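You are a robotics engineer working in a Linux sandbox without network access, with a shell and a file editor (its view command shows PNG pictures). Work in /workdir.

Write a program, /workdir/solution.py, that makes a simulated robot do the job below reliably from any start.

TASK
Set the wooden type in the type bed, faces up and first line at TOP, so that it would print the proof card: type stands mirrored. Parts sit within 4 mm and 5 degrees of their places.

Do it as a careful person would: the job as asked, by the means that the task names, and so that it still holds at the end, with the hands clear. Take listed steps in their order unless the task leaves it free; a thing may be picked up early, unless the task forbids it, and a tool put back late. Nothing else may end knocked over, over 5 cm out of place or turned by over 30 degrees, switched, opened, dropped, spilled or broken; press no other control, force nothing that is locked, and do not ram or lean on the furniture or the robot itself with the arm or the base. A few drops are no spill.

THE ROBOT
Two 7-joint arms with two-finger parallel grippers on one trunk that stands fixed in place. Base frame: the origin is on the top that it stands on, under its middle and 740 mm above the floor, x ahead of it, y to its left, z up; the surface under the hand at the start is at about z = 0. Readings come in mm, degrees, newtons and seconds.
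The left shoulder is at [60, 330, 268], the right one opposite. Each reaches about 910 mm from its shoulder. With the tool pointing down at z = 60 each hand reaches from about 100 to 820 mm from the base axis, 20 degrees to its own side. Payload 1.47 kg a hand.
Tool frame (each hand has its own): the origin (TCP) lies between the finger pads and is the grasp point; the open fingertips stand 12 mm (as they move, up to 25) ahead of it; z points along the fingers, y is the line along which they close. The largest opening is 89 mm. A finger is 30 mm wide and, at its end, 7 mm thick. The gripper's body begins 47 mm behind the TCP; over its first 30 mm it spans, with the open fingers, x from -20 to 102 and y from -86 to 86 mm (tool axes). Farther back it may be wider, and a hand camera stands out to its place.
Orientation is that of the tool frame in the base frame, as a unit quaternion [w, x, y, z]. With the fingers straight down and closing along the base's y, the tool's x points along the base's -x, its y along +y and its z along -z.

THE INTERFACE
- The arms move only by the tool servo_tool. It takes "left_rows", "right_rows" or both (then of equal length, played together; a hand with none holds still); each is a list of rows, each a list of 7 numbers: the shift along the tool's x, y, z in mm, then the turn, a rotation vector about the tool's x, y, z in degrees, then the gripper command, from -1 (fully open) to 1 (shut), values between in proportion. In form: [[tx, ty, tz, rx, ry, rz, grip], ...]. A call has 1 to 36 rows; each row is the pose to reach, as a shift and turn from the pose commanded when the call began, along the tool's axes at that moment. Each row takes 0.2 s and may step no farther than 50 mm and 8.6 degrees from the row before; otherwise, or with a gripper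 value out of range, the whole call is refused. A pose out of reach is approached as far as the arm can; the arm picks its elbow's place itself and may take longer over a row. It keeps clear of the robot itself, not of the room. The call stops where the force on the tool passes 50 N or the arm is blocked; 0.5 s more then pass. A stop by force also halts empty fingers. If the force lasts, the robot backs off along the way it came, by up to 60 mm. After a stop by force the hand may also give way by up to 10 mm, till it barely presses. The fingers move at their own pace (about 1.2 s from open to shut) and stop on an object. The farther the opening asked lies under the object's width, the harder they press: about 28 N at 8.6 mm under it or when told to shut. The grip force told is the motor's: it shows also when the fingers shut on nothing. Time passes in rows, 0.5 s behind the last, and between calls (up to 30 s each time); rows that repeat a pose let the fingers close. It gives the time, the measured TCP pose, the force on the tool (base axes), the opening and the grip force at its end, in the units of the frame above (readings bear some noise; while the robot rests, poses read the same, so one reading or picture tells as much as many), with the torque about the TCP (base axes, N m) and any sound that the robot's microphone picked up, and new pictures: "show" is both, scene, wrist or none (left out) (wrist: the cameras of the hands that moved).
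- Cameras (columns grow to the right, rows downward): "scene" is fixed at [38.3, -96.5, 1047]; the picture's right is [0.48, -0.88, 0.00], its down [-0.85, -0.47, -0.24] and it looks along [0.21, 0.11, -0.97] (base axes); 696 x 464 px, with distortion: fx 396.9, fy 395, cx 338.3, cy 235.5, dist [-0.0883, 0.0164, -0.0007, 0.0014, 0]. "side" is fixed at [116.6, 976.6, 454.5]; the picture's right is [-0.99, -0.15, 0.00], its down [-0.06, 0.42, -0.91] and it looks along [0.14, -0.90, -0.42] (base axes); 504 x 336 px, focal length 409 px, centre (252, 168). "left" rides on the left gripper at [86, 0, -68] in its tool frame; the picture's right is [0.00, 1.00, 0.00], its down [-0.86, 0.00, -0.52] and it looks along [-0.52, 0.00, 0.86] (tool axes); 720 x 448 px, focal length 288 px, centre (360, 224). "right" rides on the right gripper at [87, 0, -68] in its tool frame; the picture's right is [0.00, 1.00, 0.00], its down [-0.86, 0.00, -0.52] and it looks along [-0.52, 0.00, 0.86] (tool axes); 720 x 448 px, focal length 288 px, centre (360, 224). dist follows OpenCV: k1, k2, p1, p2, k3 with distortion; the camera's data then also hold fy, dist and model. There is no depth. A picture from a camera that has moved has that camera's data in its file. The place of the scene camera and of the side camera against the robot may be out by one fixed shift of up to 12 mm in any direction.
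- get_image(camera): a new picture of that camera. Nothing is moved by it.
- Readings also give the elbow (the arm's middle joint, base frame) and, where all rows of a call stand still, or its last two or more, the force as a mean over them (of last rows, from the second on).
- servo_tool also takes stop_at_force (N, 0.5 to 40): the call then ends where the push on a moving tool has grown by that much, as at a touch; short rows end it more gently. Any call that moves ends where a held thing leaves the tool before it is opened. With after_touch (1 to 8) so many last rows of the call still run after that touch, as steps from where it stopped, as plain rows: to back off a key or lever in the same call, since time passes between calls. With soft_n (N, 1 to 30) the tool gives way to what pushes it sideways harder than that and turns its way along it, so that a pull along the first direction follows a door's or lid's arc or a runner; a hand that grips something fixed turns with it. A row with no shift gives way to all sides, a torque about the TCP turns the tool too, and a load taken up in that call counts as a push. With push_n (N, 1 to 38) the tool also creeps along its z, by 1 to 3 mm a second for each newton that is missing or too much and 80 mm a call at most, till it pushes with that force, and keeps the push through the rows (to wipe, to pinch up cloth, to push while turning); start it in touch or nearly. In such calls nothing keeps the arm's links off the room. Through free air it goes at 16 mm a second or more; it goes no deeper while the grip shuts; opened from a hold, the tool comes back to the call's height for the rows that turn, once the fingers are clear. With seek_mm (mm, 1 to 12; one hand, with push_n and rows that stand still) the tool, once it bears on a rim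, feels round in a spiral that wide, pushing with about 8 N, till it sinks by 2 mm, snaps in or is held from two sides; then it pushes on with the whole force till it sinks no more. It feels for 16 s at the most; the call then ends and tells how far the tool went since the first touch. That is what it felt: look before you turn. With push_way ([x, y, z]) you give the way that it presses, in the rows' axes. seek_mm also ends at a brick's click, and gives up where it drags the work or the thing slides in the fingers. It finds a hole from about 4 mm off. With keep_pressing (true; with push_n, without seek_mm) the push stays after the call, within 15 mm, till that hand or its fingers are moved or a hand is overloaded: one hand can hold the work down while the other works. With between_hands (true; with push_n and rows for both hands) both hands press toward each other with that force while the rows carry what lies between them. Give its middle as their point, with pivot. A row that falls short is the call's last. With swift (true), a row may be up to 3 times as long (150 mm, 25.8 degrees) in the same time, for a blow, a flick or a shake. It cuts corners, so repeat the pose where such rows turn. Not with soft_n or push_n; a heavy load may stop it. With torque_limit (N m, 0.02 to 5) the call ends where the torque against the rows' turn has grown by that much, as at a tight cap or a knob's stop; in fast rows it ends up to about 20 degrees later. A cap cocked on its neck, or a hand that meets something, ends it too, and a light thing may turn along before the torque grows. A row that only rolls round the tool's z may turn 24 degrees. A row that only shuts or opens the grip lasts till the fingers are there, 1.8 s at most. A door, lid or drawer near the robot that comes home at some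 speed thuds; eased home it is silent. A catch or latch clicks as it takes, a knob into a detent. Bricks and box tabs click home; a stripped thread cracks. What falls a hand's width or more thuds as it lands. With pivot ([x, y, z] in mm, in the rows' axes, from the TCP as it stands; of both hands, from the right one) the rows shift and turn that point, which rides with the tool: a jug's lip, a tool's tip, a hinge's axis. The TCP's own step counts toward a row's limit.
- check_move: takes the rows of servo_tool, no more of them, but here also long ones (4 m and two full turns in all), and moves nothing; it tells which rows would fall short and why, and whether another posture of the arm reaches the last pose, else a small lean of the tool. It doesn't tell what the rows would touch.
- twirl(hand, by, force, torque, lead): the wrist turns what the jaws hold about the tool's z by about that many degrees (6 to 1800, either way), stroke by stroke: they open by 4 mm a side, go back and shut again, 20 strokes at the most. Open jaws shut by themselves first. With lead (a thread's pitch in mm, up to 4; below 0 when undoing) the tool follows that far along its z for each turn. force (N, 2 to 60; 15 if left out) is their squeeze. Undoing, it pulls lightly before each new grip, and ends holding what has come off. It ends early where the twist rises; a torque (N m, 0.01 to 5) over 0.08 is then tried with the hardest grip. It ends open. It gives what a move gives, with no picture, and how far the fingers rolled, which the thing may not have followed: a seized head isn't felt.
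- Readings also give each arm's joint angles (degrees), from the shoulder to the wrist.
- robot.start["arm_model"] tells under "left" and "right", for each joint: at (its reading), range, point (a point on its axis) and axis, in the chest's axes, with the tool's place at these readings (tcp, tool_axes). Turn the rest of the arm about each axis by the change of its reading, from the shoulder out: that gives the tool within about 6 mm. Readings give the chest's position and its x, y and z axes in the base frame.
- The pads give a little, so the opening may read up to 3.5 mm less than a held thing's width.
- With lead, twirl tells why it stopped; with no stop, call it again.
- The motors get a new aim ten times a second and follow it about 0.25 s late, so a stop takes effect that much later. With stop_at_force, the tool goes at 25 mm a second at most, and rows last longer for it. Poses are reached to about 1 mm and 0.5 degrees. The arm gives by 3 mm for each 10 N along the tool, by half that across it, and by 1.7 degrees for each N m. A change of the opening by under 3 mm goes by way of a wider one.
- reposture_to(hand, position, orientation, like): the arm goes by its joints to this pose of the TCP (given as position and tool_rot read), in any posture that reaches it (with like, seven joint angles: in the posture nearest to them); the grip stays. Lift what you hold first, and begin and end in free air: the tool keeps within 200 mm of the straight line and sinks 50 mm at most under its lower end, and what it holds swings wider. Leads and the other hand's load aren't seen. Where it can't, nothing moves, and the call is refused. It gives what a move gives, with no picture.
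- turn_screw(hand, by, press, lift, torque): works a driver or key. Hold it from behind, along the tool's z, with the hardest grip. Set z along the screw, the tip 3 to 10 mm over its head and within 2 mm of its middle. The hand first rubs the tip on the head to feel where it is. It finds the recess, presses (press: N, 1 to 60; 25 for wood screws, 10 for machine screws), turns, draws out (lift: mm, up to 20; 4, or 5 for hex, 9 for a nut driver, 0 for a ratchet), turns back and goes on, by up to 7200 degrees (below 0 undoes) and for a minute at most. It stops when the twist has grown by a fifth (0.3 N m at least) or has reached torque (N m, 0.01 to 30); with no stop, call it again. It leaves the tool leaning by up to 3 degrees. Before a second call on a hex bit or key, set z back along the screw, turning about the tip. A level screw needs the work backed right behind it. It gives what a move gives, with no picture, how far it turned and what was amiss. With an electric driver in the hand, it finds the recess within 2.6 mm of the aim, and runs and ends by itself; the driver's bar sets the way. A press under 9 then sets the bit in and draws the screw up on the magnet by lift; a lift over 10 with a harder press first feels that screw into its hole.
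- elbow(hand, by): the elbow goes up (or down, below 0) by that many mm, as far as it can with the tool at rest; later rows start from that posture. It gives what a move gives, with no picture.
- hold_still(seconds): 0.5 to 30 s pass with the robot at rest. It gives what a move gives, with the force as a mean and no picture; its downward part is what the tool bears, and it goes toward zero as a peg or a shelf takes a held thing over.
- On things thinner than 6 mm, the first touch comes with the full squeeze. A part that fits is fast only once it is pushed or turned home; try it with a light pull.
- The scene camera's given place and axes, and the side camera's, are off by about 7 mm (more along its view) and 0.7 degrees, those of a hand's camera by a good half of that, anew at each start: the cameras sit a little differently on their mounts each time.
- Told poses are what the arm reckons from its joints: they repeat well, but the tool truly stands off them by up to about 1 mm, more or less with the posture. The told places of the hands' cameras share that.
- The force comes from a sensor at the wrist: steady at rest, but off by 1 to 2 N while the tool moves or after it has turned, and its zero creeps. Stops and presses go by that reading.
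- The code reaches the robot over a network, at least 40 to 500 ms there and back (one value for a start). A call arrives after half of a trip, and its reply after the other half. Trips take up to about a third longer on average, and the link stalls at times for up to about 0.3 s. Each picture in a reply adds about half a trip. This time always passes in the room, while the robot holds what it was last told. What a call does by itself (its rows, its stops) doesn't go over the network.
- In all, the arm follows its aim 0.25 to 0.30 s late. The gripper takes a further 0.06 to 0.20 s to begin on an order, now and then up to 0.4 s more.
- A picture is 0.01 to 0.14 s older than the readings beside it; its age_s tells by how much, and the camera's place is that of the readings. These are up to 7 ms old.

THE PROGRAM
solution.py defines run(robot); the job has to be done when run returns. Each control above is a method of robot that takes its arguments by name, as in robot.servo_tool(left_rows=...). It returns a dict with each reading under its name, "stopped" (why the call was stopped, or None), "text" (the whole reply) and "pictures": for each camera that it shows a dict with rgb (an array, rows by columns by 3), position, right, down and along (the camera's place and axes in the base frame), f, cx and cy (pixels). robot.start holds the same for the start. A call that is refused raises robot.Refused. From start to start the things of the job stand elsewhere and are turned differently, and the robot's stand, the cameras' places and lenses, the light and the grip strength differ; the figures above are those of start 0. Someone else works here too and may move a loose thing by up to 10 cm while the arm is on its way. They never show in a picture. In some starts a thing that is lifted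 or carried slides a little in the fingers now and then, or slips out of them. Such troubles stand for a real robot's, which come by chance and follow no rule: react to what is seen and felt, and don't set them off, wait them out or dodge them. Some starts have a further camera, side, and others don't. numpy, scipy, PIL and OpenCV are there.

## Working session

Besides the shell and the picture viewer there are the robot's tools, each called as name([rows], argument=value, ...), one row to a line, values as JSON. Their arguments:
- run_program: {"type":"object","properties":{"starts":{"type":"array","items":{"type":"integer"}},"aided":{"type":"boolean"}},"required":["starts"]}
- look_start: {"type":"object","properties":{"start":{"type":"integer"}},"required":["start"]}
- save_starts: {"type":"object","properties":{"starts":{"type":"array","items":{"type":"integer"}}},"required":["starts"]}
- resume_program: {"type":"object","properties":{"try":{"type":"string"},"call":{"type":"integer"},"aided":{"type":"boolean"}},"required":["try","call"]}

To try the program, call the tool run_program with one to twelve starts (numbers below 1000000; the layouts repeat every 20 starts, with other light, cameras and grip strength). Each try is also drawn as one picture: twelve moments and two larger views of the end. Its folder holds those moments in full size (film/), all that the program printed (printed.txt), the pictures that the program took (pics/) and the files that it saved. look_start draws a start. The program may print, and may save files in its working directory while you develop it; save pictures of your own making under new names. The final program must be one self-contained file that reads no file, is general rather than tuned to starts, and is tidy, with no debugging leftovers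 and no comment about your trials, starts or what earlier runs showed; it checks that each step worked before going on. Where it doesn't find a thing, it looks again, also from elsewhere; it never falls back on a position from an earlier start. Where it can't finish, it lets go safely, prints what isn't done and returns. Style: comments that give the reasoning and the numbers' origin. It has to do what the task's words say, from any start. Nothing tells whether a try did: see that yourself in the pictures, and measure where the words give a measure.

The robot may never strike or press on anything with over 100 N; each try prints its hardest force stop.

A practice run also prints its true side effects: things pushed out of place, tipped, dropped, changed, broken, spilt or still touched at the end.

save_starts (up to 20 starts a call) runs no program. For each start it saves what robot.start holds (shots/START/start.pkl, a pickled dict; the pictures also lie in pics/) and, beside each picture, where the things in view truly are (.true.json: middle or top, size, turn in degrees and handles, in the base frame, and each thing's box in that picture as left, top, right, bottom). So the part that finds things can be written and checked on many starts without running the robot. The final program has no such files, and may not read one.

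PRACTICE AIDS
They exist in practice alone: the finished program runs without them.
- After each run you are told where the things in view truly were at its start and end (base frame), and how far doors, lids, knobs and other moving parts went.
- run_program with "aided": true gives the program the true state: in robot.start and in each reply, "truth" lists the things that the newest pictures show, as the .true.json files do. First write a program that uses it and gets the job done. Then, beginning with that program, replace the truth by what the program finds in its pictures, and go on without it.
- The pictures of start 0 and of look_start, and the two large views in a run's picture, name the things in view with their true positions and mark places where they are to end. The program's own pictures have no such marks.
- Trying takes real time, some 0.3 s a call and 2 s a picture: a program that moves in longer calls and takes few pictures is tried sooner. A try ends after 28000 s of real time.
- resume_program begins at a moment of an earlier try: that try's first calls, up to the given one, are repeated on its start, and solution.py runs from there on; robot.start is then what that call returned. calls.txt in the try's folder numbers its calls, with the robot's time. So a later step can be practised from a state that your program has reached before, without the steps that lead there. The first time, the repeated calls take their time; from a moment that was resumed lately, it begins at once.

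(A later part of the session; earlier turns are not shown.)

```bash
cd /workdir; cat src/3_arm.py src/4_job.py
```

```text
# ---------------------------------------------------------------- the robot

# robot.start['arm_model'] with all joints turned to zero: each joint's offset
# from the one before.  They turn about z and y by turns.  The left arm is the
# right one mirrored, so its z joints read with the other sign.
SHOULDER = np.array([60.0, -330.0, 268.0])
JOINT_OFFSETS = np.array([(0, 0, 0), (0, 0, 0), (0, 0, 0), (52.5, 0, 293), (-77.5, 0, 342.5), (0, 0, 0), (-76, 0, 97)])
TOOL_LENGTH = 150.0
# The joints' ranges less a reserve: near an end the arm swings its elbow out by itself.
JOINT_RANGES = np.array([(-163, 163), (-108, 110), (-163, 163), (35, 177), (-163, 163), (8, 168), (-163, 163)])
FULL_OPENING = 89.0
FINGER_HALF_WIDTH = 15.0
HAND_CAMERA = np.array([86.0, 0.0, -68.0])


def within_range(joints):
    return ((joints > JOINT_RANGES[:, 0]) & (joints < JOINT_RANGES[:, 1])).all()


def beads(*capsules):
    """Balls (x, y, z, radius) strung along capsules given as (from, to, radius)."""
    return np.array([(*p, r) for a, b, r in capsules
                     for p in np.linspace(a, b, int(np.ceil(norm(np.subtract(b, a)) / r)) + 1)], float)


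# The right arm's links in their joints' frames, and the camera mast between
# the arms, from their silhouettes in the fixed cameras.
LINKS = {
    0: beads(((0, 0, -250), (0, 0, 0), 51), ((0, 0, -268), (0, 0, -268), 64), ((-60, 0, -232), (-85, 0, -232), 26)),
    2: beads(((0, 72, 0), (0, 72, 125), 49), ((0, 0, 120), (0, 0, 230), 48)),
    4: beads(((0, 20, 0), (0, -75, 0), 47), ((-77, -70, 85), (-77, -70, 85), 46), ((-77, 0, 85), (-77, 0, 185), 45)),
    5: beads(((0, -40, -115), (0, -72, -80), 32), ((0, -72, -50), (0, -68, 0), 30)),
    6: beads(((0, -55, 0), (0, 22, 0), 39), ((-38, 10, 0), (-38, 10, 0), 40), ((-76, 0, 0), (-76, 0, 90), 39)),
}
MAST = beads(((0, 0, 10), (0, 0, 70), 45), ((-85, 0, 102), (48, 0, 102), 24), ((-15, 0, 110), (-150, 0, 740), 26))


def tip_ahead(opening):
    """How far the fingertips stand ahead of the TCP, by touching the table at these openings."""
    return np.interp(opening, (0, 18, 36, 49, 67, 89), (24.3, 25.0, 24.5, 23.1, 19.4, 12.3))


@cache
def hand_balls(opening):
    """Balls that fill the hand, in the tool's frame."""
    tip = tip_ahead(opening)
    parts = [((0, -25, -72), (0, 25, -72), 24), ((0, -20, -100), (0, 20, -100), 32), ((0, -8, -130), (0, 8, -130), 38),
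             ((55, 0, -103), (55, 0, -103), 12), ((86, 0, -82), (86, 0, -82), 22)]
    for side in (1, -1):
        for thickness, back in ((7, 3.5), (7, 10), (12, 21), (13, 32)):
            x, y = FINGER_HALF_WIDTH - thickness / 2, side * (opening + thickness) / 2
            parts.append(((-x, y, tip - back), (x, y, tip - back), thickness / 2))
        parts.append(((0, side * (opening / 2 + 10), tip - 48), (0, side * (opening / 2 + 25), -60), 16))
    return beads(*parts)


def carry(balls, R, p):
    """Balls moved by one frame or by a stack of frames."""
    centres = balls[:, :3] @ np.swapaxes(R, -1, -2) + p[..., None, :]
    return np.concatenate([centres, np.broadcast_to(balls[:, 3:], centres.shape[:-1] + (1,))], -1)


def ball_gap(a, b):
    a, b = a[..., :, None, :], b[..., None, :, :]
    return (norm(a[..., :3] - b[..., :3]) - a[..., 3] - b[..., 3]).min()


def pointing_down(yaw, pitch=0.0):
    """The tool's axes with its camera toward yaw; a pitch above 0 lowers the camera's side."""
    return turn(2, yaw) @ turn(0, 180) @ turn(1, -pitch)


def between(a, b, mm, degrees=8.0):
    """Poses on the straight way from a (left out) to b, in steps of at most this size."""
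    distance, angle = a.gap(b)
    count = int(max(distance / mm, angle / degrees)) + 1
    rotvec = to_rotvec(a.R.T @ b.R)
    return [Pose(a.R @ from_rotvec(rotvec * t), a.p + (b.p - a.p) * t) for t in np.arange(1, count + 1) / count]


class Arm:
    """One arm: its geometry, and its moves in terms of poses in the base frame."""

    def __init__(self, robot, name, readings):
        self.robot, self.name, self.readings = robot, name, readings
        self.side = 1 if name == 'left' else -1
        self.shoulder = SHOULDER * (1, -self.side, 1)
        self.signs = np.array([-self.side, 1] * 3 + [-self.side])
        self.links = {k: balls * (1, -self.side, 1, 1) for k, balls in LINKS.items()}
        self.aim = self.tool            # rows count from the commanded pose, which isn't told
        self.opening = FULL_OPENING
        self.mount = None               # how the camera really sits, once that is measured
        self.rest = self.from_polar(300, 78 * self.side, 290)       # out of the scene camera's way
        self.parked = self.balls()      # where it stands while the other arm works
        self.held = None                # the block in the fingers, with its pose in the tool's frame

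    @property
    def tool(self):
        w, *xyz = self.readings[self.name + '_tool_rot']
        return Pose(Rotation.from_quat([*xyz, w]).as_matrix(), self.readings[self.name + '_position'])

    @property
    def width(self):
        return self.readings[self.name + '_width']

    @property
    def joints(self):
        return self.readings[self.name + '_joint angles'] * self.signs

    def distance(self, points):
        """How far points lie from the arm's column."""
        return norm((points - self.shoulder)[..., :2])

    def link_balls(self, joints):
        R, p = np.eye(3), self.shoulder
        balls = {0: carry(self.links[0], R, p)}
        for k, offset in enumerate(JOINT_OFFSETS, 1):
            p = p + R @ offset
            R = R @ turn(2 if k % 2 else 1, joints[..., k - 1])
            if k in self.links:
                balls[k] = carry(self.links[k], R, p)
        return balls

    def balls(self):
        """The whole arm as it stands."""
        tool = self.tool
        return np.vstack([*self.link_balls(self.joints).values(), carry(hand_balls(round(self.width)), tool.R, tool.p)])

    def postures(self, tools):
        """For each tool pose the joint angles with the elbow on top; NaN where it is out of reach.

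        The last joint's angle fixes the wrist, and all else follows in closed
        form; the angle that leaves the elbow's axis level is taken.
        """
        q7 = np.arange(-180, 180, 3.0)
        R6 = np.array([t.R for t in tools])[:, None] @ turn(2, 180 - q7)
        wrist = np.array([t.p for t in tools])[:, None] - self.shoulder - R6 @ (JOINT_OFFSETS[6] + Z * TOOL_LENGTH)
        upper, fore = JOINT_OFFSETS[3:5]
        straight = np.arctan2(upper[0], upper[2]) - np.arctan2(fore[0], fore[2])
        with np.errstate(invalid='ignore'):
            q4 = straight + np.arccos((norm(wrist) ** 2 - upper @ upper - fore @ fore) / (2 * norm(upper) * norm(fore)))
            in_forearm = upper @ turn(1, np.degrees(q4)) + fore
            in_hand = np.einsum('...ij,...i->...j', R6, wrist)
            q5 = np.arcsin(-in_hand[..., 1] / in_forearm[..., 0])
        q6 = (np.arctan2(in_forearm[..., 0] * np.cos(q5), in_forearm[..., 2])
              - np.arctan2(in_hand[..., 0], in_hand[..., 2]))
        R3 = R6 @ turn(1, -np.degrees(q6)) @ turn(2, -np.degrees(q5)) @ turn(1, -np.degrees(q4))
        # With the elbow's axis level, joint 3 is at zero and joints 1 and 2 can be read off the upper arm.
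        q1 = np.arctan2(-R3[..., 0, 1], R3[..., 1, 1])
        q2 = np.arctan2(-R3[..., 2, 0], R3[..., 2, 2])
        joints = wrap(np.degrees(np.stack([q1, q2, 0 * q1, q4, q5, q6, 0 * q1 + np.radians(q7)], -1)))
        elbow_under = (np.cross(wrist, R3[..., 1])[..., 2] < 0) | np.isnan(q5)
        swing = np.where(elbow_under, 9, abs(R3[..., 2, 1]) + 0.02 * abs(q5))
        best = joints[np.arange(len(tools)), swing.argmin(1)]
        return np.where(swing.min(1, keepdims=True) < 0.15, best, np.nan)

    def to_polar(self, tool):
        """A pose as seen from the arm's column: reach, bearing, height, twist and lean (two numbers).

        Moving evenly in these numbers goes round the column and never turns the wrist past its end.
        """
        way = tool.p - self.shoulder
        bearing = heading(way)
        R = turn(2, -bearing) @ tool.R
        lean = turn_onto(-Z, R[:, 2])
        twist = heading(from_rotvec(-lean) @ R[:, 0])
        q7 = self.joints[6] if tool is self.aim else np.nan_to_num(self.postures([tool])[0, 6])
        return np.array([norm(way[:2]), bearing, tool.p[2], wrap(twist + q7) - q7, *lean[:2]])

    def from_polar(self, reach, bearing, height, twist=0.0, lean_x=0.0, lean_y=0.0):
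        R = turn(2, bearing)
        return Pose(R @ from_rotvec([lean_x, lean_y, 0]) @ pointing_down(twist),
                    self.shoulder * (1, 1, 0) + R @ (reach, 0, height))

    def polar_path(self, corners):
        """Poses through polar corners, well under a row's 50 mm and 8.6 degrees apart."""
        path = []
        for a, b in zip(corners, corners[1:]):
            d = b - a
            mm = norm(np.array([d[0], np.radians(d[1]) * max(a[0], b[0]), d[2]]))
            lean = np.radians(max(norm(a[4:]), norm(b[4:])))
            degrees = np.hypot(abs(d[1] + d[3]) + abs(d[1]) * lean, norm(d[4:]) * (1 + lean))
            if mm > 0.5 or degrees > 0.5:
                count = int(max(mm / 36, degrees / 7.8)) + 1
                path += [self.from_polar(*(a + d * k / count)) for k in range(1, count + 1)]
                path.append(path[-1])       # the arm lags by a row and would cut the corner
        return path or [self.from_polar(*corners[-1])]

    def _rows(self, path):
        rows = [np.zeros(7)]
        for step in (self.aim.inv @ tool for tool in path):
            # Past half a turn the rotation vector has to go on growing, not jump to the other way round.
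            short = to_rotvec(step.R)
            rotvec = min(short, short - 360 * unit(short), key=lambda v: norm(v - rows[-1][3:6]))
            rows.append(np.r_[step.p, rotvec, np.clip(1 - 2 * self.opening / FULL_OPENING, -1, 1)])
        return np.array(rows[1:])

    def _note(self, reply, aim):
        self.readings.update(reply)
        distance, angle = self.tool.gap(aim)
        arrived = not reply['stopped'] and distance < 6 and angle < 3
        self.aim = aim if arrived else self.tool
        return arrived

    def follow(self, path, **limits):
        """Run through tool poses; False if the arm was stopped or fell short."""
        while path:
            rows = self._rows(path[:36])
            # Far from the call's first pose a small turn changes the rotation vector by much.
            count = 1 + np.argmax(np.r_[norm(np.diff(rows[:, 3:6], axis=0)) > 8.5, True])
            reply = self.robot.servo_tool(**{self.name + '_rows': rows[:count].tolist()}, **limits)
            if not self._note(reply, path[count - 1]):
                return False
            path = path[count:]
        return True

    def can_follow(self, path):
        """Whether the robot itself finds the path in reach and clear of its own body."""
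        every = int(np.ceil(len(path) / 36))
        reply = self.robot.check_move(**{self.name + '_rows': self._rows(path)[::-every][::-1].tolist()})
        return 'fall short' not in reply['text']

    def go(self, tool, mm=25.0, degrees=8.0, **limits):
        return self.follow(between(self.aim, tool, mm, degrees) + [tool], **limits)

    def rise_to(self, height, mm=12.0):
        self.go(self.aim.shifted(Z * max(height - self.aim.p[2], 0)), mm)
        self.correct_aim()

    def correct_aim(self):
        """After a stop the commanded pose is only known to 2 mm.  In free air the tool shows it, but for sticking joints."""
        miss = self.aim.inv @ self.tool
        six = np.r_[miss.p, to_rotvec(miss.R)]
        self.aim = self.aim @ Pose.step(six - six.clip(-0.3, 0.3))

    def set_opening(self, opening):
        """Move the fingers; they take 0.2 s for 15 mm, and up to 0.6 s to begin."""
        self.opening = opening
        self.follow([self.aim] * 4)

    def raise_elbow(self):
        """Bring the elbow back on top, as all plans assume; it sinks to one side as the arm swings round."""
        if abs(self.postures([self.aim])[0] - self.joints)[4:].max() > 14:
            self._note(self.robot.elbow(hand=self.name, by=100), self.aim)

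    def straighten(self):
        """Undo what the posture has drifted; only for use well above the table."""
        wanted = self.postures([self.aim])[0]
        if abs(wanted - self.joints).max() > 15:
            *xyz, w = Rotation.from_matrix(self.aim.R).as_quat().tolist()
            try:
                self._note(self.robot.reposture_to(hand=self.name, position=self.aim.p.tolist(), orientation=[w, *xyz],
                                                   like=(wanted * self.signs).tolist()), self.aim)
            except self.robot.Refused:
                pass        # the present posture still serves, and every path is checked beforehand

    def picture(self):
        tool, width = self.tool, self.width
        fingers = [(tool @ Pose(p=(0, side * (width / 2 + y), tip_ahead(width) - z)), np.array(half))
                   for side in (1, -1) for y, z, half in ((6, 20, (16, 6, 21)), (16, 62, (20, 16, 38)))]
        if self.held:
            fingers.append((tool @ self.held.pose, self.held.half + 3))
        return View(self.robot.get_image(camera=self.name)['pictures'][self.name], self.mount or Pose(), fingers)


# ----------------------------------------------------------------- planning

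FAR = 620.0             # from its column the arm is nearly straight, and less sure
HOVER = 42.0            # over a grip: the block then shows ahead of the fingertips
# How far the fingertips go past a block's middle.  At LEVEL they stay 2 mm over the
# rim when the block is home; at SHALLOW they pass over the rim beside a block on the table.
DEEP, LEVEL, SHALLOW = 6.0, 1.6, -4.0


class Place:
    """Where one letter belongs.  It is pushed along the line toward push (-1, 1, or 0 for the last one)."""

    def __init__(self, sort, line, x, push):
        self.sort, self.line, self.push = sort, line, push
        self.pose = Pose.flat(x, LINE_Y[line], FLOOR_Z + BODY / 2)


def lay_out(line, text):
    """A line's places from left to right.  Type stands mirrored, so the text runs from right to left.

    Blocks are packed toward both ends, which leaves all of the spare room to
    the last one.  That is the widest, so that the fingers fit between its neighbours.
    """
    sorts = text[::-1]
    widths = np.array([WIDTH[sort] for sort in sorts])
    push = np.sign(np.arange(len(sorts)) - widths.argmax())
    middles = widths.cumsum() - widths / 2 - widths.sum() / 2 + push * SLOT_SPARE / 2
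    return [Place(sort, line, x, int(way)) for sort, x, way in zip(sorts, middles, push)]


def lean_in(sort, middle, way, play, rim):
    """A block's poses for entering a gap, first against the wall that lies this way from its middle.

    The gap is wider than the block by play, and its walls end at the height rim.
    The leading lower edge dips 4 mm into the gap, 2.5 mm from its wall, while the
< truncated lines 301-411 >
...t32)), 0)
        mask = cv2.morphologyEx(mask, cv2.MORPH_OPEN, np.ones((3, 3)))
        count, labels, stats, centres = cv2.connectedComponentsWithStats(mask)
        grey = view.share(WARM) < 0.04
        found = []
        for k in range(1, count):
            point = view.on_level(centres[k], RIM_Z)[0]
            area = stats[k, cv2.CC_STAT_AREA] * (view.pose.inv(point)[2] / view.focal[0]) ** 2
            reach = min(arm.distance(point) for arm in self.arms)
            # A block shows 300 to 2200 square mm, less if it lies on others.
            if not (100 < area < 6000 and 70 < reach < 750 and view.grain(point) < 4):
                continue
            # Patches of a wooden floor or of furniture have no grey table round them.
            if over_bed(self.bed, point, 25) or grey[ring_round(labels == k, 3, 6)].mean() > 0.65:
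                if card_distance(self.card, np.linspace(view.pose.p, point, 200)).min() > 5:
                    found.append((area, point))
        return [point for _, point in sorted(found, key=lambda f: -f[0])]

    # ---- the state of the forme

    def surplus(self, sort):
        known = self.blocks + [arm.held for arm in self.arms if arm.held]
        return sum(block.sort == sort for block in known) - ''.join(self.lines).count(sort)

    def missing(self):
        return [sort for sort in WIDTH for _ in range(-self.surplus(sort))]

    def offset(self, block, place):
        """A block's shift from a place in the bed's axes, and its turn from upright."""
        local = self.bed.inv @ block.pose
        angle = place.pose.gap(local)[1]
        if block.sort in 'HI':      # an H's bar is only 0.2 mm off its middle, which just the closest look shows
            angle = min(angle, place.pose.gap(local @ Pose.flat(0, 0, yaw=180))[1])
        return local.p - place.pose.p, angle

    def block_at(self, place):
        """The block that stands in the slot about at a place; the next one will push it up."""
        for block in self.blocks:
            if block.sort == place.sort:
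                shift, angle = self.offset(block, place)
                if angle < 5 and (abs(shift) < (8, 3.5, 3.5)).all():
                    return block
        return None

    def line_state(self, line):
        """A line's set blocks, its places that can be filled next, and the ends of the gap in it."""
        places, half = self.places[line], slot_length(self.lines[line]) / 2
        done, ready, gap, inner = [], [], [-half, half], {}
        for end, push in enumerate((-1, 1)):
            for place in [p for p in places[::-push] if p.push == push]:
                block = self.block_at(place)
                if not block:
                    ready.append(place)
                    break
                done.append(block)
                inner[end] = block, place
                gap[end] = self.bed.inv(block.pose.p)[0] - push * block.half[0]
        last = next(place for place in places if not place.push)
        if ready:
            return done, ready, gap
        if self.block_at(last):
            return done + [self.block_at(last)], [], gap
        if gap[1] - gap[0] > WIDTH[last.sort] - 0.5:
            return done, [last], gap
        # The gap is too short, so the neighbour that is more out of place has to be set again.
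        block, place = max(inner.values(), key=lambda pair: abs(self.offset(*pair)[0][0]))
        return [b for b in done if b is not block], [place], gap

    def state(self):
        """The blocks that are still loose, and the places that can be filled next."""
        states = [self.line_state(line) for line in range(len(self.lines))]
        done = [block for state in states for block in state[0]]
        return [block for block in self.blocks if block not in done], [p for state in states for p in state[1]]

    # ---- room to move

    def slack(self, arm, tools, opening, held=None, ignore=None):
        """The least room that the arm has to spare at these poses; below 0 it is too close."""
        R, p = np.array([t.R for t in tools]), np.array([t.p for t in tools])
        balls = hand_balls(round(opening))
        if held:
            corners = np.array(list(product((-1, 0, 1), (-1, 0, 1), (-1, 1)))) * (held.box[1] - 3)
            balls = np.vstack([balls, np.c_[held.box[0](corners), np.full(len(corners), 5)]])
        hand = carry(balls, R, p)
        # The fingertips are known to a millimetre, the hand's bulkier parts to a few.
        reach = hand[..., 3] + np.where(balls[:, 3] < 8, 0.8, 4)
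        boxes = [block.box for block in self.blocks if block is not ignore and norm(block.pose.p - p).min() < 200]
        if self.bed:
            boxes.append(bed_box(self.bed))
        gaps = [(hand[..., 2] - reach).min()] + [(box_distance(*box, hand[..., :3]) - reach).min() for box in boxes]
        if min(gaps) < -5:
            return min(gaps)
        joints = arm.postures(tools)
        if not within_range(joints) or (abs(np.diff(joints[:, 6])) > 180).any():
            return -99.0
        links = arm.link_balls(joints)
        wrist = np.concatenate([links[6], links[5]], 1)
        outer = np.concatenate([hand, wrist], 1)
        whole = np.concatenate([outer, links[4]], 1)
        other = next(a for a in self.arms if a is not arm)
        gaps += [ball_gap(outer, links[0]) - 10, ball_gap(outer, links[2]) - 10, ball_gap(whole, MAST) - 10,
                 ball_gap(whole[:, whole[0, :, 3] > 6], other.parked) - 20, (wrist[..., 2] - wrist[..., 3]).min() - 60]
        if self.card:       # its place is known to about 8 mm
            gaps.append((card_distance(self.card, whole[..., :3]) - whole[..., 3]).min() - 12)
        return min(gaps)

    def route(self, arm, start, goal, opening, held=None, allow=0.0):
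        """A clear path between two poses, as low and direct as may be, or None."""
        if self.slack(arm, [goal], opening, held) < allow - 1:
            return None
        a, b = arm.to_polar(start), arm.to_polar(goal)
        # An arm that already stands too close to something may still leave.
        allow = min(allow, max(self.slack(arm, [start], opening, held), -10)) - 1
        for rise, swerve in product((0, 20, 45, 120, 270), (False, True)):
            over_a, over_b = a.copy(), b.copy()
            over_a[2], over_b[2] = np.maximum((a[2], b[2]), min(a[2], b[2]) + rise)
            out_a, out_b = over_a.copy(), over_b.copy()
            if swerve:      # turn in the open ring between the robot's own body and the card
                for corner in (out_a, out_b):
                    corner[0] = np.clip(corner[0], 280, 380)
                    corner[1] = arm.side * max(arm.side * corner[1], -55)
            path = arm.polar_path([a, over_a, out_a, out_b, over_b, b])
            if self.slack(arm, path, opening, held) >= allow:
                return path
        return None

    # ---- grips

    def can_grip(self, grip, allow):
        if any(arm is grip.arm and max(tool.gap(grip.tool)) < 6 for arm, tool in self.bad_grips):
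            return False
        way_down = [grip.hover] + between(grip.hover, grip.tool, 15)
        # Shut 4 mm a side past the block's width, the pads would show a neighbour that they catch too.
        return (self.slack(grip.arm, way_down, grip.opening, ignore=grip.block) > allow
                and self.slack(grip.arm, [grip.tool], grip.width - 8, ignore=grip.block) > allow)

    def setting_grips(self, arm, block, place):
        """Grips from which a block can go straight into its place."""
        # The fingers are wider than some blocks, and mustn't stand out over the neighbour.
        beside = self.places[place.line][0 if place.push < 0 else -1] is not place
        shift = max(FINGER_HALF_WIDTH + 2.5 - block.half[0], 0) * place.push * beside
        grips = []
        senses = (1, -1) if block.sort == 'I' else (1,)     # an I is the same upside down
        for (depth, play), flip, sense in product(((LEVEL, 6), (LEVEL, 3.5), (SHALLOW, 5)), (1, -1), senses):
            grip = Grip(arm, block, 1, flip, 0, depth, shift * flip * sense, play)
            grip.held.pose @= Pose(np.diag((sense, sense, 1)))
            grip.place = place
            home = self.bed @ place.pose @ grip.held.pose.inv
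            joints = arm.postures([grip.tool, home])
            # Tilting the block into the slot takes a few more degrees of the wrist.
            if within_range(joints) and abs(joints[1, 6]) < 156:
                elsewhere = max(arm.aim.gap(grip.hover)) > 15
                grips.append(((-depth, -play, elsewhere, np.ptp(joints[:, 6])), grip))
        return [grip for _, grip in sorted(grips, key=lambda g: g[0])]

    def fetching_grips(self, arm, block):
        """Grips to bring a block to open table, first those that turn its face upward, then those that lean least.

        Taken with the hand leaning one way and put down with it leaning the
        other, a block makes a quarter turn.  Toward its camera the hand can
        lean by 40 degrees, away from it by 63.
        """
        rising = block.pose.R[2]
        sides = list(np.vstack([np.eye(3), -np.eye(3)]))
        top = max(sides, key=lambda side: rising @ side)
        ways = []
        for up, axis, flip, pitch in product(sides, (1, 0, 2), (1, -1), (0, 12, -12, 22, -22, 30, -30, 37, -37, -45, -53)):
            if (up is top or up[2] > top[2]) and not up[axis] and abs(rising[axis]) < 0.65:
                x, _, z = Grip(arm, block, axis, flip, pitch).held.pose.R @ up
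                last_pitch = heading((-z, -x))
                if -63 < last_pitch < 40:
                    lean = max(pitch, last_pitch, -0.8 * pitch, -0.8 * last_pitch)
                    ways.append(((-up[2], round(lean)), up, axis, flip, pitch))
        for _, up, axis, flip, pitch in sorted(ways, key=lambda way: way[0]):
            shifts = (0, 9, -9) if over_bed(self.bed, block.pose.p, 15) else (0,)
            if up is not top:       # the fingers' other corner will lead, and has to stay off the table
                shifts = (10 * np.sign(pitch),)
            depths = (DEEP, LEVEL, SHALLOW) if abs(pitch) < 15 else (DEEP, LEVEL)
            for shift, depth, play in product(shifts, depths, (6, 3.5)):
                grip = Grip(arm, block, axis, flip, pitch, depth, shift, play)
                grip.up = up
                yield grip

    def leads_on(self, block, up):
        """Whether some arm could go on with a block that stood so: turn it further, or set it if it is wanted next."""
        arms = [arm for arm in self.arms if arm.distance(block.pose.p) < FAR - 20]
        places = [place for place in self.state()[1] if place.sort == block.sort]
        if not block.face_up:
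            grips = (grip for arm in arms for grip in self.fetching_grips(arm, block) if grip.up[2] > up[2])
        elif places:
            grips = (grip for arm, place in product(arms, places) for grip in self.setting_grips(arm, block, place))
        else:
            return True
        return any(self.can_grip(grip, 0) for grip in grips)

    def free_spot(self, arm, start, held, up):
        """A tool pose that stands the held block on open table near the bed, with its side up on top."""
        spots = self.bed(grid(300, 240, 20)).reshape(-1, 3)
        taken = [block.pose.p for block in self.blocks] + self.bad_spots
        # Room for open fingers all round, and for the whole hand beside the card and the robot.
        room = np.min([box_distance(*bed_box(self.bed), spots) - 50, card_distance(self.card, spots) - 110,
                       -self.card.inv(spots)[:, 1], 320 - norm(spots - self.bed.p), norm(spots) - 210,
                       arm.distance(spots) - 250, 520 - arm.distance(spots)]
                      + [other.distance(spots) - 200 for other in self.arms]
                      + [norm((spots - point)[:, :2]) - 75 for point in taken], axis=0)
        level = from_rotvec(turn_onto(start.R @ held.pose.R @ up, Z)) @ start.R
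        level = turn(2, -heading(start.p - arm.shoulder)) @ level
        # A block that is left on its side should face away from the arm, which can then turn it up.
        face = level @ held.pose.R[:, 2]
        twists = sorted((0, 40, -40, 80, -80, 120, -120, 160, -160), key=lambda a: -round((turn(2, a) @ face)[0], 1))
        middle, half = held.box
        cost = norm(spots - start.p) - 4 * room.clip(max=15) - 30 * room.clip(max=0)
        clear = []
        for spot, twist in product(spots[[k for k in cost.argsort() if room[k] > -20][:100:4]], twists):
            R = turn(2, heading(spot - arm.shoulder) + twist) @ level
            tool = Pose(R, spot + Z * (half @ abs(up)) - R @ middle.p)
            if self.slack(arm, [tool.shifted(Z * HOVER), tool], 2 * half @ abs(middle.R[1]) + 12) > 0:
                if self.leads_on(Block(held.sort, tool @ held.pose), up):
                    return tool
                clear.append(tool)
        return clear[0] if clear else None

    def choose(self, arms, blocks, active):
        """The next grip on one of these loose blocks, or None.

        What has fallen over or lies in the bed comes first.  Then a block that
        can be set straight away, else one that has to be brought into the open.
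        """
        loose, ready = self.state()
        astray = [block for block in loose if not block.face_up or over_bed(self.bed, block.pose.p)]
        wanted = [block for block in loose if any(place.sort == block.sort for place in ready)]
        in_the_way = [block for block in loose if any(0 < norm(block.pose.p - b.pose.p) < 55 for b in wanted + astray)]

        def effort(pair):
            arm, point = pair[0], pair[1].pose.p
            return norm(point - arm.aim.p) + 600 * (arm is not active) + 15 * max(arm.distance(point) - 520, 0)

        def grips(pairs):
            for (arm, block), place in product(pairs, ready):
                covered = any(box_distance(*b.box, self.bed(place.pose.p)) < 30 for b in astray if b is not block)
                if block.sort == place.sort and block.face_up and not covered:
                    yield from self.setting_grips(arm, block, place)
            for arm, block in pairs:
                yield from self.fetching_grips(arm, block)

        # Brushing a loose neighbour by a hair does no harm, if there is no better way.
        for group, allow in ((astray, 0), (astray, -2), (wanted, 0), (wanted, -2), (in_the_way, 0), (astray + wanted, -4)):
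            pairs = sorted(product(arms, [block for block in blocks if block in group]), key=effort)
            for far in (False, True):
                for grip in grips([(arm, b) for arm, b in pairs if (arm.distance(b.pose.p) > FAR) == far]):
                    if self.can_grip(grip, allow):
                        if grip.place or self.free_spot(grip.arm, grip.hover, grip.held, grip.up):
                            grip.allow = allow
                            return grip
        return None
```

```bash
cd /workdir; cat src/5_job.py
```

```text
# ------------------------------------------------------------------ the job

CARRY_Z = 38.0          # of a carried block's foot: 9 mm over the type in the bed


class Unfinished(Exception):
    """The job can't be taken further."""


def named(text):
    return text.replace('*', '(heart)')


class Compositor:
    def __init__(self, robot):
        self.robot = robot
        readings = dict(robot.start)
        self.arms = [Arm(robot, name, readings) for name in ('left', 'right')]
        self.room = Room(self.arms)
        self.scene_mount = Pose()
        self.active = None          # the arm that is out over the table
        self.examined = None        # the block that has just been measured from all sides

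    # ---- getting about

    def travel(self, arm, goal, then=(), allow=0.0):
        """Take an arm to a pose by a clear way, if it can also go on through the poses in then."""
        if self.active not in (None, arm):
            self.park(self.active)
        path = self.room.route(arm, arm.aim, goal, max(arm.width, arm.opening), arm.held, allow)
        if not path or not arm.can_follow(path + list(then)):
            return False
        self.active = arm
        if not arm.follow(path):
            return False
        arm.raise_elbow()
        arm.correct_aim()
        return True

    def park(self, arm):
        self.active = arm
        if not self.travel(arm, arm.rest):
            # Above the card nothing but the robot is in the way, and it keeps clear of itself.
            here = arm.to_polar(arm.aim)
            up = np.array([np.clip(here[0], 250, 600), here[1], max(here[2], 330), *here[3:]])
            arm.follow(arm.polar_path([here, up, arm.to_polar(arm.rest)]))
        if not arm.held and arm.opening < FULL_OPENING:
            arm.set_opening(FULL_OPENING)
        arm.straighten()
        arm.parked = arm.balls()
        self.active = None

    def clear_the_view(self):
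        """Park both arms before anything is known, passing over the tallest thing, the card."""
        for arm in sorted(self.arms, key=lambda a: -a.side * a.aim.p[1]):
            arm.rise_to(CARD_HEIGHT + 80, 30)
            self.park(arm)

    # ---- looking

    def scene_view(self):
        if self.active:
            self.park(self.active)
        return View(self.robot.get_image(camera='scene')['pictures']['scene'], self.scene_mount)

    def look_down(self, arm, point, height, yaw=None, pitch=-8):
        """A picture from straight over a point, or None.  The camera looks back toward the fingers by 31 degrees."""
        R = pointing_down(heading(point - arm.shoulder) if yaw is None else yaw, pitch)
        tool = Pose(R, point * (1, 1, 0) + Z * height - R @ HAND_CAMERA)
        arm.opening = FULL_OPENING
        return arm.picture() if self.travel(arm, tool) else None

    def sweep(self, arm, stations):
        """Pictures from over points given as reach and bearing toward the arm's own side."""
        points = (arm.from_polar(reach, arm.side * bearing, 0).p for reach, bearing in stations)
        return filter(None, (self.look_down(arm, point, 330) for point in points))

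    def bed_views(self, arm):
        """Pictures of the whole bed: along its lines from both ends, then from other sides."""
        for angle in (-90, 90, -45, 45, 0):
            yaw = self.room.bed.yaw + 90 + arm.side * angle
            view = self.look_down(arm, self.room.bed.p + turn(2, yaw) @ X * 30, 190, yaw, -20)
            if view:
                yield view

    def read_proof(self, scene):
        def views():
            yield scene
            # A hand camera behind the fingers, tipped up to look ahead.
            for y, arm in product((40, -90, 170), self.arms):
                if self.travel(arm, Pose(pointing_down(180 + 10 * arm.side, 30), (320, arm.side * y, 290))):
                    yield arm.picture()

        room = self.room
        found = next(filter(None, map(read_card, views())), None)
        if not found:
            raise Unfinished("the proof card can't be read")
        room.card, room.lines = found
        room.places = [lay_out(line, text) for line, text in enumerate(room.lines)]
        print('The proof reads:', named(' / '.join(room.lines)))

    def locate_bed(self, scene):
        """Find the bed to within 2 cm; gives its pose in the scene camera, if that shows it."""
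        def look(view):
            return find_bed(view, self.room.lines, Pose.flat(350, 0), 400, range(0, 360, 4))

        by_scene = look(scene)
        by_hand = (look(view) for arm in self.arms for view in self.sweep(arm, [(520, -45), (450, -15)]))
        self.room.bed = by_scene or next(filter(None, by_hand), None)
        if not self.room.bed:
            raise Unfinished("the type bed can't be found")
        return by_scene

    def calibrate(self, arm):
        """Measure the bed's place and the camera's mount together, from two sides of the bed."""
        bed, lines = self.room.bed, self.room.lines
        parts = []
        for view in self.bed_views(arm):
            found = find_bed(view, lines, bed, 45, np.r_[-8:9:2, 172:189:2])
            if found:
                bed = found
                parts.append((view, bed_relief(lines), view.fingers))
            if len(parts) == 2:
                break
        else:
            raise Unfinished(f"the {arm.name} hand's camera doesn't find the type bed")
        # The mount is out by about 4 mm and 0.4 degrees.
        x = fit_edges(parts, lambda x: [(view.told @ Pose.step(x)).inv @ bed @ Pose.flat(x[6], x[7], 0, x[8])
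                                        for view, *_ in parts],
                      (4, 4, 4, 0.4, 0.4, 0.4, 10, 10, 3), (24, 16, 8, 4, 3, 2))
        arm.mount = Pose.step(x)
        self.room.bed = bed @ Pose.flat(x[6], x[7], 0, x[8])

    def take_stock(self, scene):
        """Note where the scene camera shows the loose things, the card too."""
        card, lines = read_card(scene) or (None, None)
        if lines == self.room.lines:
            self.room.card = card
        self.room.observe(scene)

    def survey(self):
        self.clear_the_view()
        scene = self.scene_view()
        self.read_proof(scene)
        by_scene = self.locate_bed(scene)
        for arm in sorted(self.arms, key=lambda a: a is not self.active):
            views = list(self.sweep(arm, [(380, 60), (480, 5), (380, -50)]))
            self.calibrate(arm)
            for view in views:
                view.pose = view.told @ arm.mount
                self.room.observe(view)
        if by_scene:
            # The scene camera is out by up to 20 mm on the table; the bed shows by how much.
            self.scene_mount = Pose(p=(self.room.bed.p - by_scene.p) @ scene.told.R)
            scene.pose = scene.told @ self.scene_mount
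            self.take_stock(scene)

    def examine(self, point):
        """Measure whatever block lies at a point, and however it lies, from three sides."""
        room = self.room
        arm = min(self.arms, key=lambda a: abs(a.distance(point) - 380) + 150 * (a is not self.active))
        arm.opening = FULL_OPENING
        views = []
        for twist in (-110, 0, 110, 55, -55, -150, 150):
            R = pointing_down(heading(point - arm.shoulder) + twist)
            tools = (Pose(R, point * (1, 1, 0) + R[:, 0] * back + Z * z) for back, z in ((25, 115), (70, 150), (110, 230)))
            if len(views) < 3 and any(self.travel(arm, tool) for tool in tools):
                views.append(arm.picture())
        for view in views:
            room.observe(view)
            view.pose = room.bed @ room.sight_bed(view).inv @ view.pose
        # A tilted block can pass for a flat one in a single picture, so that isn't gone by.
        for block in room.state()[0]:
            if norm((block.pose.p - point)[:2]) < 20:
                room.blocks.remove(block)
        if len(views) < 2 or not room.missing():
            return
        for radius in (65, 42):
            evidence = [Evidence(view, point, radius, room.bed, room.lines, room.blocks) for view in views]
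            _, block = max((fit_fallen(evidence, sort, point, (radius - 35) / 2) for sort in set(room.missing())),
                           key=lambda fit: fit[0])
            point = block.pose.p
        if block.score > 0.3:       # about 0.85 on the table, and half that on other blocks
            self.examined = block.settled()
            room.blocks.append(self.examined)

    def search(self):
        """Look for missing blocks: under the hand, with the scene camera, then all over; True if one turns up."""
        def views():
            arm = self.active
            if arm:
                yield self.look_down(arm, arm.aim.p + 110 * unit((arm.aim.p - arm.shoulder) * (1, 1, 0)), 270)
            yield self.scene_view()
            for arm in self.arms:
                yield from self.sweep(arm, [(360, 110), (420, 55), (620, 10), (420, 0), (560, -35), (380, -60)])
            yield from self.bed_views(arm)

        room = self.room
        count, tried = len(room.missing()), []
        for block in room.state()[0]:
            block.grain = max(block.grain, 1.4)     # one may have been misread; any fair view now corrects that
        for view in filter(None, views()):
            room.observe(view)
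            for point in room.strays(view)[:3]:
                if len(room.missing()) >= count and all(norm(point - other) > 30 for other in tried):
                    tried.append(point)
                    self.examine(point)
            if len(room.missing()) < count:
                return True
        return False

    def proofread(self):
        """Read the bed afresh, forgetting what was put there."""
        room = self.room
        for number, view in zip(range(2), self.bed_views(self.active or self.arms[0])):
            if number == 0:
                room.blocks = [block for block in room.blocks if not over_bed(room.bed, block.pose.p)]
            room.observe(view)
            if not room.missing():
                break

    def sight_held(self, arm, view):
        """Measure how the block sits in the fingers, where it may have slid; False if it isn't recognised there."""
        held = arm.held
        spread = (0.5, 0.5, 3, 0.3, 0.001 if held.sort == 'I' else 2, 0.4)     # an I is too narrow to show its pitch
        fits = [fit_block(view, held.sort, arm.tool @ held.pose.shifted(Z * slide), spread, (5, 3, 2, 1.5))
                for slide in (0, 4, -4, 8, 12)]
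        # The ink of set type behind it can make a wrong place match a little better.
        found = next(fit for fit in fits if fit.score > max(other.score for other in fits) - 0.04)
        if found.score < 0.78:
            return False
        # Light and shade change its seeming distance by up to 2 mm, so only its line of sight is believed.
        # On that line it lies where the grip left it, within 0.8 mm, or lower: it slides the way its weight pulls.
        pose, ray = arm.tool.inv @ found.pose, unit(held.pose.p - HAND_CAMERA)
        shift = pose.p - held.pose.p
        shift -= ray * (shift @ ray)
        shift += ray / ray[0] * (np.clip(shift[0], -0.8, 0.8) - shift[0])
        arm.held = Block(held.sort, Pose(pose.R, held.pose.p + shift), score=found.score)
        return True

    # ---- handling

    def approach(self, grip):
        """Go over a block and look at it, since it may have been moved; gives the grip as it is then, or None."""
        arm, room = grip.arm, self.room
        for _ in range(3):
            if arm is self.active and arm.opening > grip.opening + 15:
                arm.set_opening(grip.opening)
            arm.opening = grip.opening
            if not self.travel(arm, grip.hover, [grip.tool], grip.allow):
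                if arm.width > grip.opening + 1:
                    arm.set_opening(grip.opening)
                    continue
                break
            if grip.block is self.examined:
                return grip
            old = grip.block
            if not any(old.overlaps(new) for new in room.observe(arm.picture())):
                if old in room.blocks:      # something is there, but not as it was
                    self.examine(old.pose.p)
                return None
            grip = room.choose([arm], [block for block in room.state()[0] if old.overlaps(block)], arm)
            if not grip or max(arm.aim.gap(grip.hover)) < 10:
                return grip
        room.bad_grips.append((arm, grip.tool))
        return None

    def take(self, grip):
        """Grip a block from the hover over it and lift it; False if it isn't then in the fingers."""
        arm, room = grip.arm, self.room
        self.examined = None
        if abs(arm.width - grip.opening) > 2:
            arm.set_opening(grip.opening)
        way_down = between(arm.aim, grip.hover, 5, 4) + between(grip.hover, grip.tool, 5) + [grip.tool]
        if arm.follow(way_down, stop_at_force=6):
            arm.set_opening(0)
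            # A block that is caught askew only comes square to the pads as it is lifted.
            if grip.width - 4 < arm.width < grip.width + 7:
                room.blocks.remove(grip.block)
                off = (arm.tool.inv @ grip.block.pose).p - grip.held.pose.p
                arm.held = Block(grip.block.sort, grip.held.pose.shifted(off * (1, 0, 1)))
                arm.go(grip.hover, mm=6 if over_bed(room.bed, grip.block.pose.p, 30) else 14)
                return self.still_held(arm)
            arm.set_opening(grip.opening)
        arm.go(grip.hover, mm=10)
        room.bad_grips.append((arm, grip.tool))
        self.examine(grip.block.pose.p)
        return False

    def still_held(self, arm):
        """Whether the fingers still stand as wide as the block; if not they are drawn up clear of it."""
        middle, half = arm.held.box
        if arm.width > 2 * half @ abs(middle.R[1]) - 6:
            return True
        print(f'The {named(arm.held.sort)} has slipped out of the fingers.')
        arm.held = None
        arm.rise_to(90)
        return False

    def release(self, arm, play, ground):
        """Open, note where the block was left, and rise."""
        block = Block(arm.held.sort, arm.tool @ arm.held.pose, grain=1.0).settled(ground)
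        arm.set_opening(arm.width + 2 * play)
        arm.held = None
        self.room.blocks.append(block)
        arm.rise_to(arm.aim.p[2] + HOVER)
        return block

    def put_down(self, arm, up):
        """Stand the held block on open table, feeling for it; a touch that comes too soon is something else."""
        for _ in range(6):
            tool = self.room.free_spot(arm, arm.aim, arm.held, up)
            if not tool:
                break
            hover, near = tool.shifted(Z * HOVER), tool.shifted(Z * 6)
            if self.travel(arm, hover, [tool]) and self.still_held(arm):
                arm.follow(between(hover, near, 5) + between(near, tool.shifted(Z * -5), 1.4), stop_at_force=3.5)
                if arm.tool.p[2] < tool.p[2] + 11 and self.still_held(arm):
                    self.release(arm, 6, 0.0)
                    return
                arm.rise_to(hover.p[2])
            if not (arm.held and self.still_held(arm)):
                return
            self.room.bad_spots.append(tool(arm.held.pose.p))
        raise Unfinished('there is no way to a free spot on the table')

    def enter(self, arm, tools):
        """Go through the poses of lean_in by feel; True if the block is then between the walls."""
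        low, dipped, touching, upright, sunk = tools
        if not arm.follow(between(arm.aim, low, 4, 2.5) + between(low, dipped, 1.2) + [dipped], stop_at_force=7):
            return False
        path = (between(dipped, touching, 1.2) + [touching] + between(touching, upright, 2, 1.8)
                + between(upright, sunk, 1.2) + [sunk])
        # On a rim it would stay 6 mm higher and press with 15 N.
        return arm.follow(path, stop_at_force=10) and arm.tool.p[2] < sunk.p[2] + 3.5

    def put_in(self, arm, place, bed, attempt):
        """Put the held block in from over its place, in the bed as just seen; True if it stands on the floor."""
        room = self.room
        _, ready, gap = room.line_state(place.line)
        if place not in ready:
            return False
        spare = gap[1] - gap[0] - WIDTH[place.sort]
        # It goes in 4 mm short of its neighbour and is then pushed up to it.
        middle = np.array([np.mean(gap) + place.push * max(spare / 2 - 4, 0), LINE_Y[place.line], 0])
        gaps = [(Y, SLOT_WIDTH - DEPTH, RIM_Z)]
        if not place.push:      # the last block of a line first has to get between its neighbours
            gaps.insert(0, (X, spare, FLOOR_Z + BODY))
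        for way, play, rim in gaps:
            ways = [[bed @ pose @ arm.held.pose.inv for pose in lean_in(place.sort, middle, way * side, play, rim)]
                    for side in ((-1, 1), (1, -1))[attempt % 2]]
            clear = [tools for tools in ways if room.slack(arm, [room.bed @ bed.inv @ t for t in tools], arm.width) > -2]
            if not clear or not self.enter(arm, clear[0]):
                return False
        home = bed @ place.pose @ arm.held.pose.inv
        along = bed.R[:, 0] * place.push
        for force in (5, 7):        # rubbing on the slot's wall can end the first push early
            if (home.p - arm.tool.p) @ along > 1.5:
                arm.go(home.shifted(Z * 2 + along * 2), mm=1.2, stop_at_force=force)
        arm.go(arm.aim.shifted(Z * (home.p[2] - 2 - arm.aim.p[2])), mm=1, stop_at_force=5)
        return arm.tool.p[2] < home.p[2] + 4

    def set_block(self, arm, place):
        """Carry the held block to its place and set it; True if it is then seen to stand there."""
        room = self.room
        for attempt in range(3):
            gap = room.line_state(place.line)[2]
            x = np.mean(gap) + place.push * ((gap[1] - gap[0] - WIDTH[place.sort]) / 2 - 4)
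            over = room.bed @ Pose.flat(x, LINE_Y[place.line], CARRY_Z + BODY / 2) @ arm.held.pose.inv
            if self.travel(arm, over):
                view = arm.picture()
                if self.sight_held(arm, view):
                    bed = room.sight_bed(view)
                    room.observe(view)
                    if self.put_in(arm, place, bed, attempt) and self.still_held(arm):
                        block = self.release(arm, 3.5, FLOOR_Z)
                        room.observe(arm.picture())
                        if block in room.blocks:
                            room.blocks.remove(block)       # not seen there, so it counts as missing
                        return room.block_at(place) is not None
                arm.rise_to(over.p[2] + 2, 6)
            if not (arm.held and self.still_held(arm)):
                return False
        self.put_down(arm, Z)
        self.proofread()
        return False

    def compose(self):
        room = self.room
        absent, proofed, fresh_starts = [], False, 2
        # A block takes a step or two, a fallen one half a dozen.
        for _ in range(6 * len(''.join(room.lines))):
            while room.missing() not in ([], absent):
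                if not self.search():
                    absent = room.missing()
            loose, ready = room.state()
            if not ready:
                if proofed:
                    return
                self.proofread()
                proofed = True
                continue
            grip = room.choose(self.arms, loose, self.active)
            if not grip:
                if not fresh_starts:
                    raise Unfinished("the blocks that are needed next can't be found or reached")
                # Something that is believed may be wrong, so all loose things are looked for anew.
                fresh_starts, absent, room.bad_grips, room.bad_spots = fresh_starts - 1, [], [], []
                scene = self.scene_view()
                room.blocks = [block for block in room.blocks if block not in loose]
                self.take_stock(scene)
            elif self.active not in (None, grip.arm):
                self.take_stock(self.scene_view())
            elif not grip.block.face_up and grip.block is not self.examined:
                self.examine(grip.block.pose.p)
            elif (grip := self.approach(grip)) and self.take(grip):
                proofed = False
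                if grip.place:
                    self.set_block(grip.arm, grip.place)
                else:
                    self.put_down(grip.arm, grip.up)
        raise Unfinished('too many steps went wrong')

    def withdraw(self):
        """Lower what is still held till it touches, let go, and take the hands away."""
        for arm in self.arms:
            if arm.held:
                arm.go(arm.aim.shifted(Z * (20 - arm.aim.p[2])), mm=3, stop_at_force=4)
                self.release(arm, 4, 0.0)
        if self.active:
            self.park(self.active)


def run(robot):
    job = Compositor(robot)
    try:
        job.survey()
        job.compose()
        print('All lines are set and proofread.')
    except (Unfinished, robot.Refused) as why:
        unset = [f'{named(place.sort)} in line {place.line + 1}' for line in job.room.places for place in line[::-1]
                 if not job.room.block_at(place)]
        print(f'Not finished: {why}. Not set:', ', '.join(unset) or 'anything')
    finally:
        job.withdraw()
```

```bash
cd /workdir; sed -n 158,268p src/2_vision.py
```

```text
def match_spot(view, spot, place, blur):
    """Correlate one red patch with all faces; place maps a face's plane into the room.

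    Gives the scores by sort and turn, and the middle of the ink in that plane.
    """
    alone = np.zeros(view.raw.shape[:2], np.float32)
    alone[spot[:, 1], spot[:, 0]] = 1
    alone = cv2.dilate(alone, np.ones((5, 5))) * view.mix(INK).clip(0)
    patch = sample(alone, view.project(place(PATCH)))
    middle = (PATCH * patch[..., None]).sum((0, 1)) / (patch.sum() + 1e-6)
    patch = sample(alone, view.project(place(PATCH + middle)))
    patch = cv2.GaussianBlur(patch, (0, 0), 0.6).ravel()
    return face_patterns(blur) @ unit(patch - patch.mean()), middle


class Relief:
    """Points round a flat shape with upright walls, which lies left of its rings.

    Its colour ends at the foot of a wall that faces the eye, else at the top.
    """

    def __init__(self, outline, foot, top, spacing, corner, mix):
        points, tangents = [], []
        for ring in outline:
            for a, b in zip(ring, np.roll(ring, -1, 0)):
                free = max(norm(b - a) - 2 * corner, 0)
                count = int(free / spacing) + 1
                for along in (np.arange(count) + 0.5) / count * free - free / 2:
                    points.append([*((a + b) / 2 + unit(b - a) * along), top])
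                    tangents.append([*unit(b - a), 0])
        self.points, self.tangents = np.array(points), np.array(tangents)
        self.outward = np.cross(self.tangents, Z)
        self.drop, self.mix = top - foot, mix

    def edges(self, eye):
        facing = ((eye - self.points) * self.outward).sum(1) > 0
        return self.points - np.outer(facing, Z * self.drop), self.tangents, self.outward


class Body:
    """Points on the outline that a block's wooden body shows to the eye."""
    mix = PINE

    def __init__(self, sort):
        self.half = half_size(sort)

    def edges(self, eye):
        found = []
        for i, j, si, sj in product(range(3), range(3), (1, -1), (1, -1)):
            # Side i is seen and side j isn't.  The raised face hides the far edge of the top.
            if i != j and si * eye[i] > self.half[i] and sj * eye[j] <= self.half[j]:
                if i == 2 and si > 0 and sj * eye[j] < -0.4 * eye[2]:
                    continue
                a, b, along = np.eye(3)[[i, j, 3 - i - j]]
                found += [((si * a + sj * b + t * along) * self.half, along, si * a + sj * b)
                          for t in np.linspace(-0.8, 0.8, 10)]
        return np.array(found).reshape(-1, 3, 3).transpose(1, 0, 2)


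@cache
def face_relief(sort):
    return Relief(rings(sort), BODY / 2, BODY / 2 + RELIEF, 2.0, 1.5, INK)


def rectangle(x0, x1, y0, y1):
    return np.array([(x0, y0), (x1, y0), (x1, y1), (x0, y1)])


def slot_rings(lines):
    return [rectangle(-slot_length(line) / 2, slot_length(line) / 2, y - SLOT_WIDTH / 2, y + SLOT_WIDTH / 2)[::-1]
            for line, y in zip(lines, LINE_Y)]


def find_edges(view, shape, pose, hidden, reach):
    """Search across a shape's outline for where its colour falls fastest.

    pose is the shape's in the camera's axes and reach is in pixels.  Gives the
    shape's points, where they were found and the way searched.
    """
    points, tangents, outward = shape.edges(pose.inv.p)
    uv = view.pixels(pose(points))
    keep = view.inside(uv, reach + 2)
    for box in hidden:
        keep &= ~box_hides(*box, view.pose.p, (view.pose @ pose)(points))
    points, tangents, outward, uv = points[keep], tangents[keep], outward[keep], uv[keep]
    if not len(points):
        return points, uv, uv
    across = unit(view.pixels(pose(points + 0.1 * tangents)) - uv)[:, ::-1] * (1, -1)
    across *= np.sign(((view.pixels(pose(points + 0.1 * outward)) - uv) * across).sum(1, keepdims=True))
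    steps = np.arange(-reach - 1.5, reach + 1.6, 0.5)
    profile = sample(view.mix(shape.mix), uv[:, None] + steps[:, None] * across[:, None])
    fall = profile[:, :-4] - profile[:, 4:]
    k = fall[:, 1:-1].argmax(1) + 1
    before, peak, after = (fall[np.arange(len(k)), k + d] for d in (-1, 0, 1))
    offset = steps[k + 2] + 0.25 * (after - before) / np.maximum(2 * peak - before - after, 1e-6)
    good = (peak > 4) & (peak >= before) & (peak >= after)      # grain alone stays under 4 levels
    return points[good], (uv + offset[:, None] * across)[good], across[good]


def fit_edges(parts, poses, spread, reaches):
    """Fit numbers x, expected at 0 within spread, so that outlines meet edges.

    parts lists (view, shape, boxes that hide it) and poses(x) gives each shape's
    pose in its camera's axes.  Bright things bloom by up to a pixel, which would
    make them seem nearer, so each part's bloom is fitted as well.
    """
    count = len(spread)
    spread = np.r_[spread, np.full(len(parts), 0.7)]
    x = np.zeros(len(spread))
```

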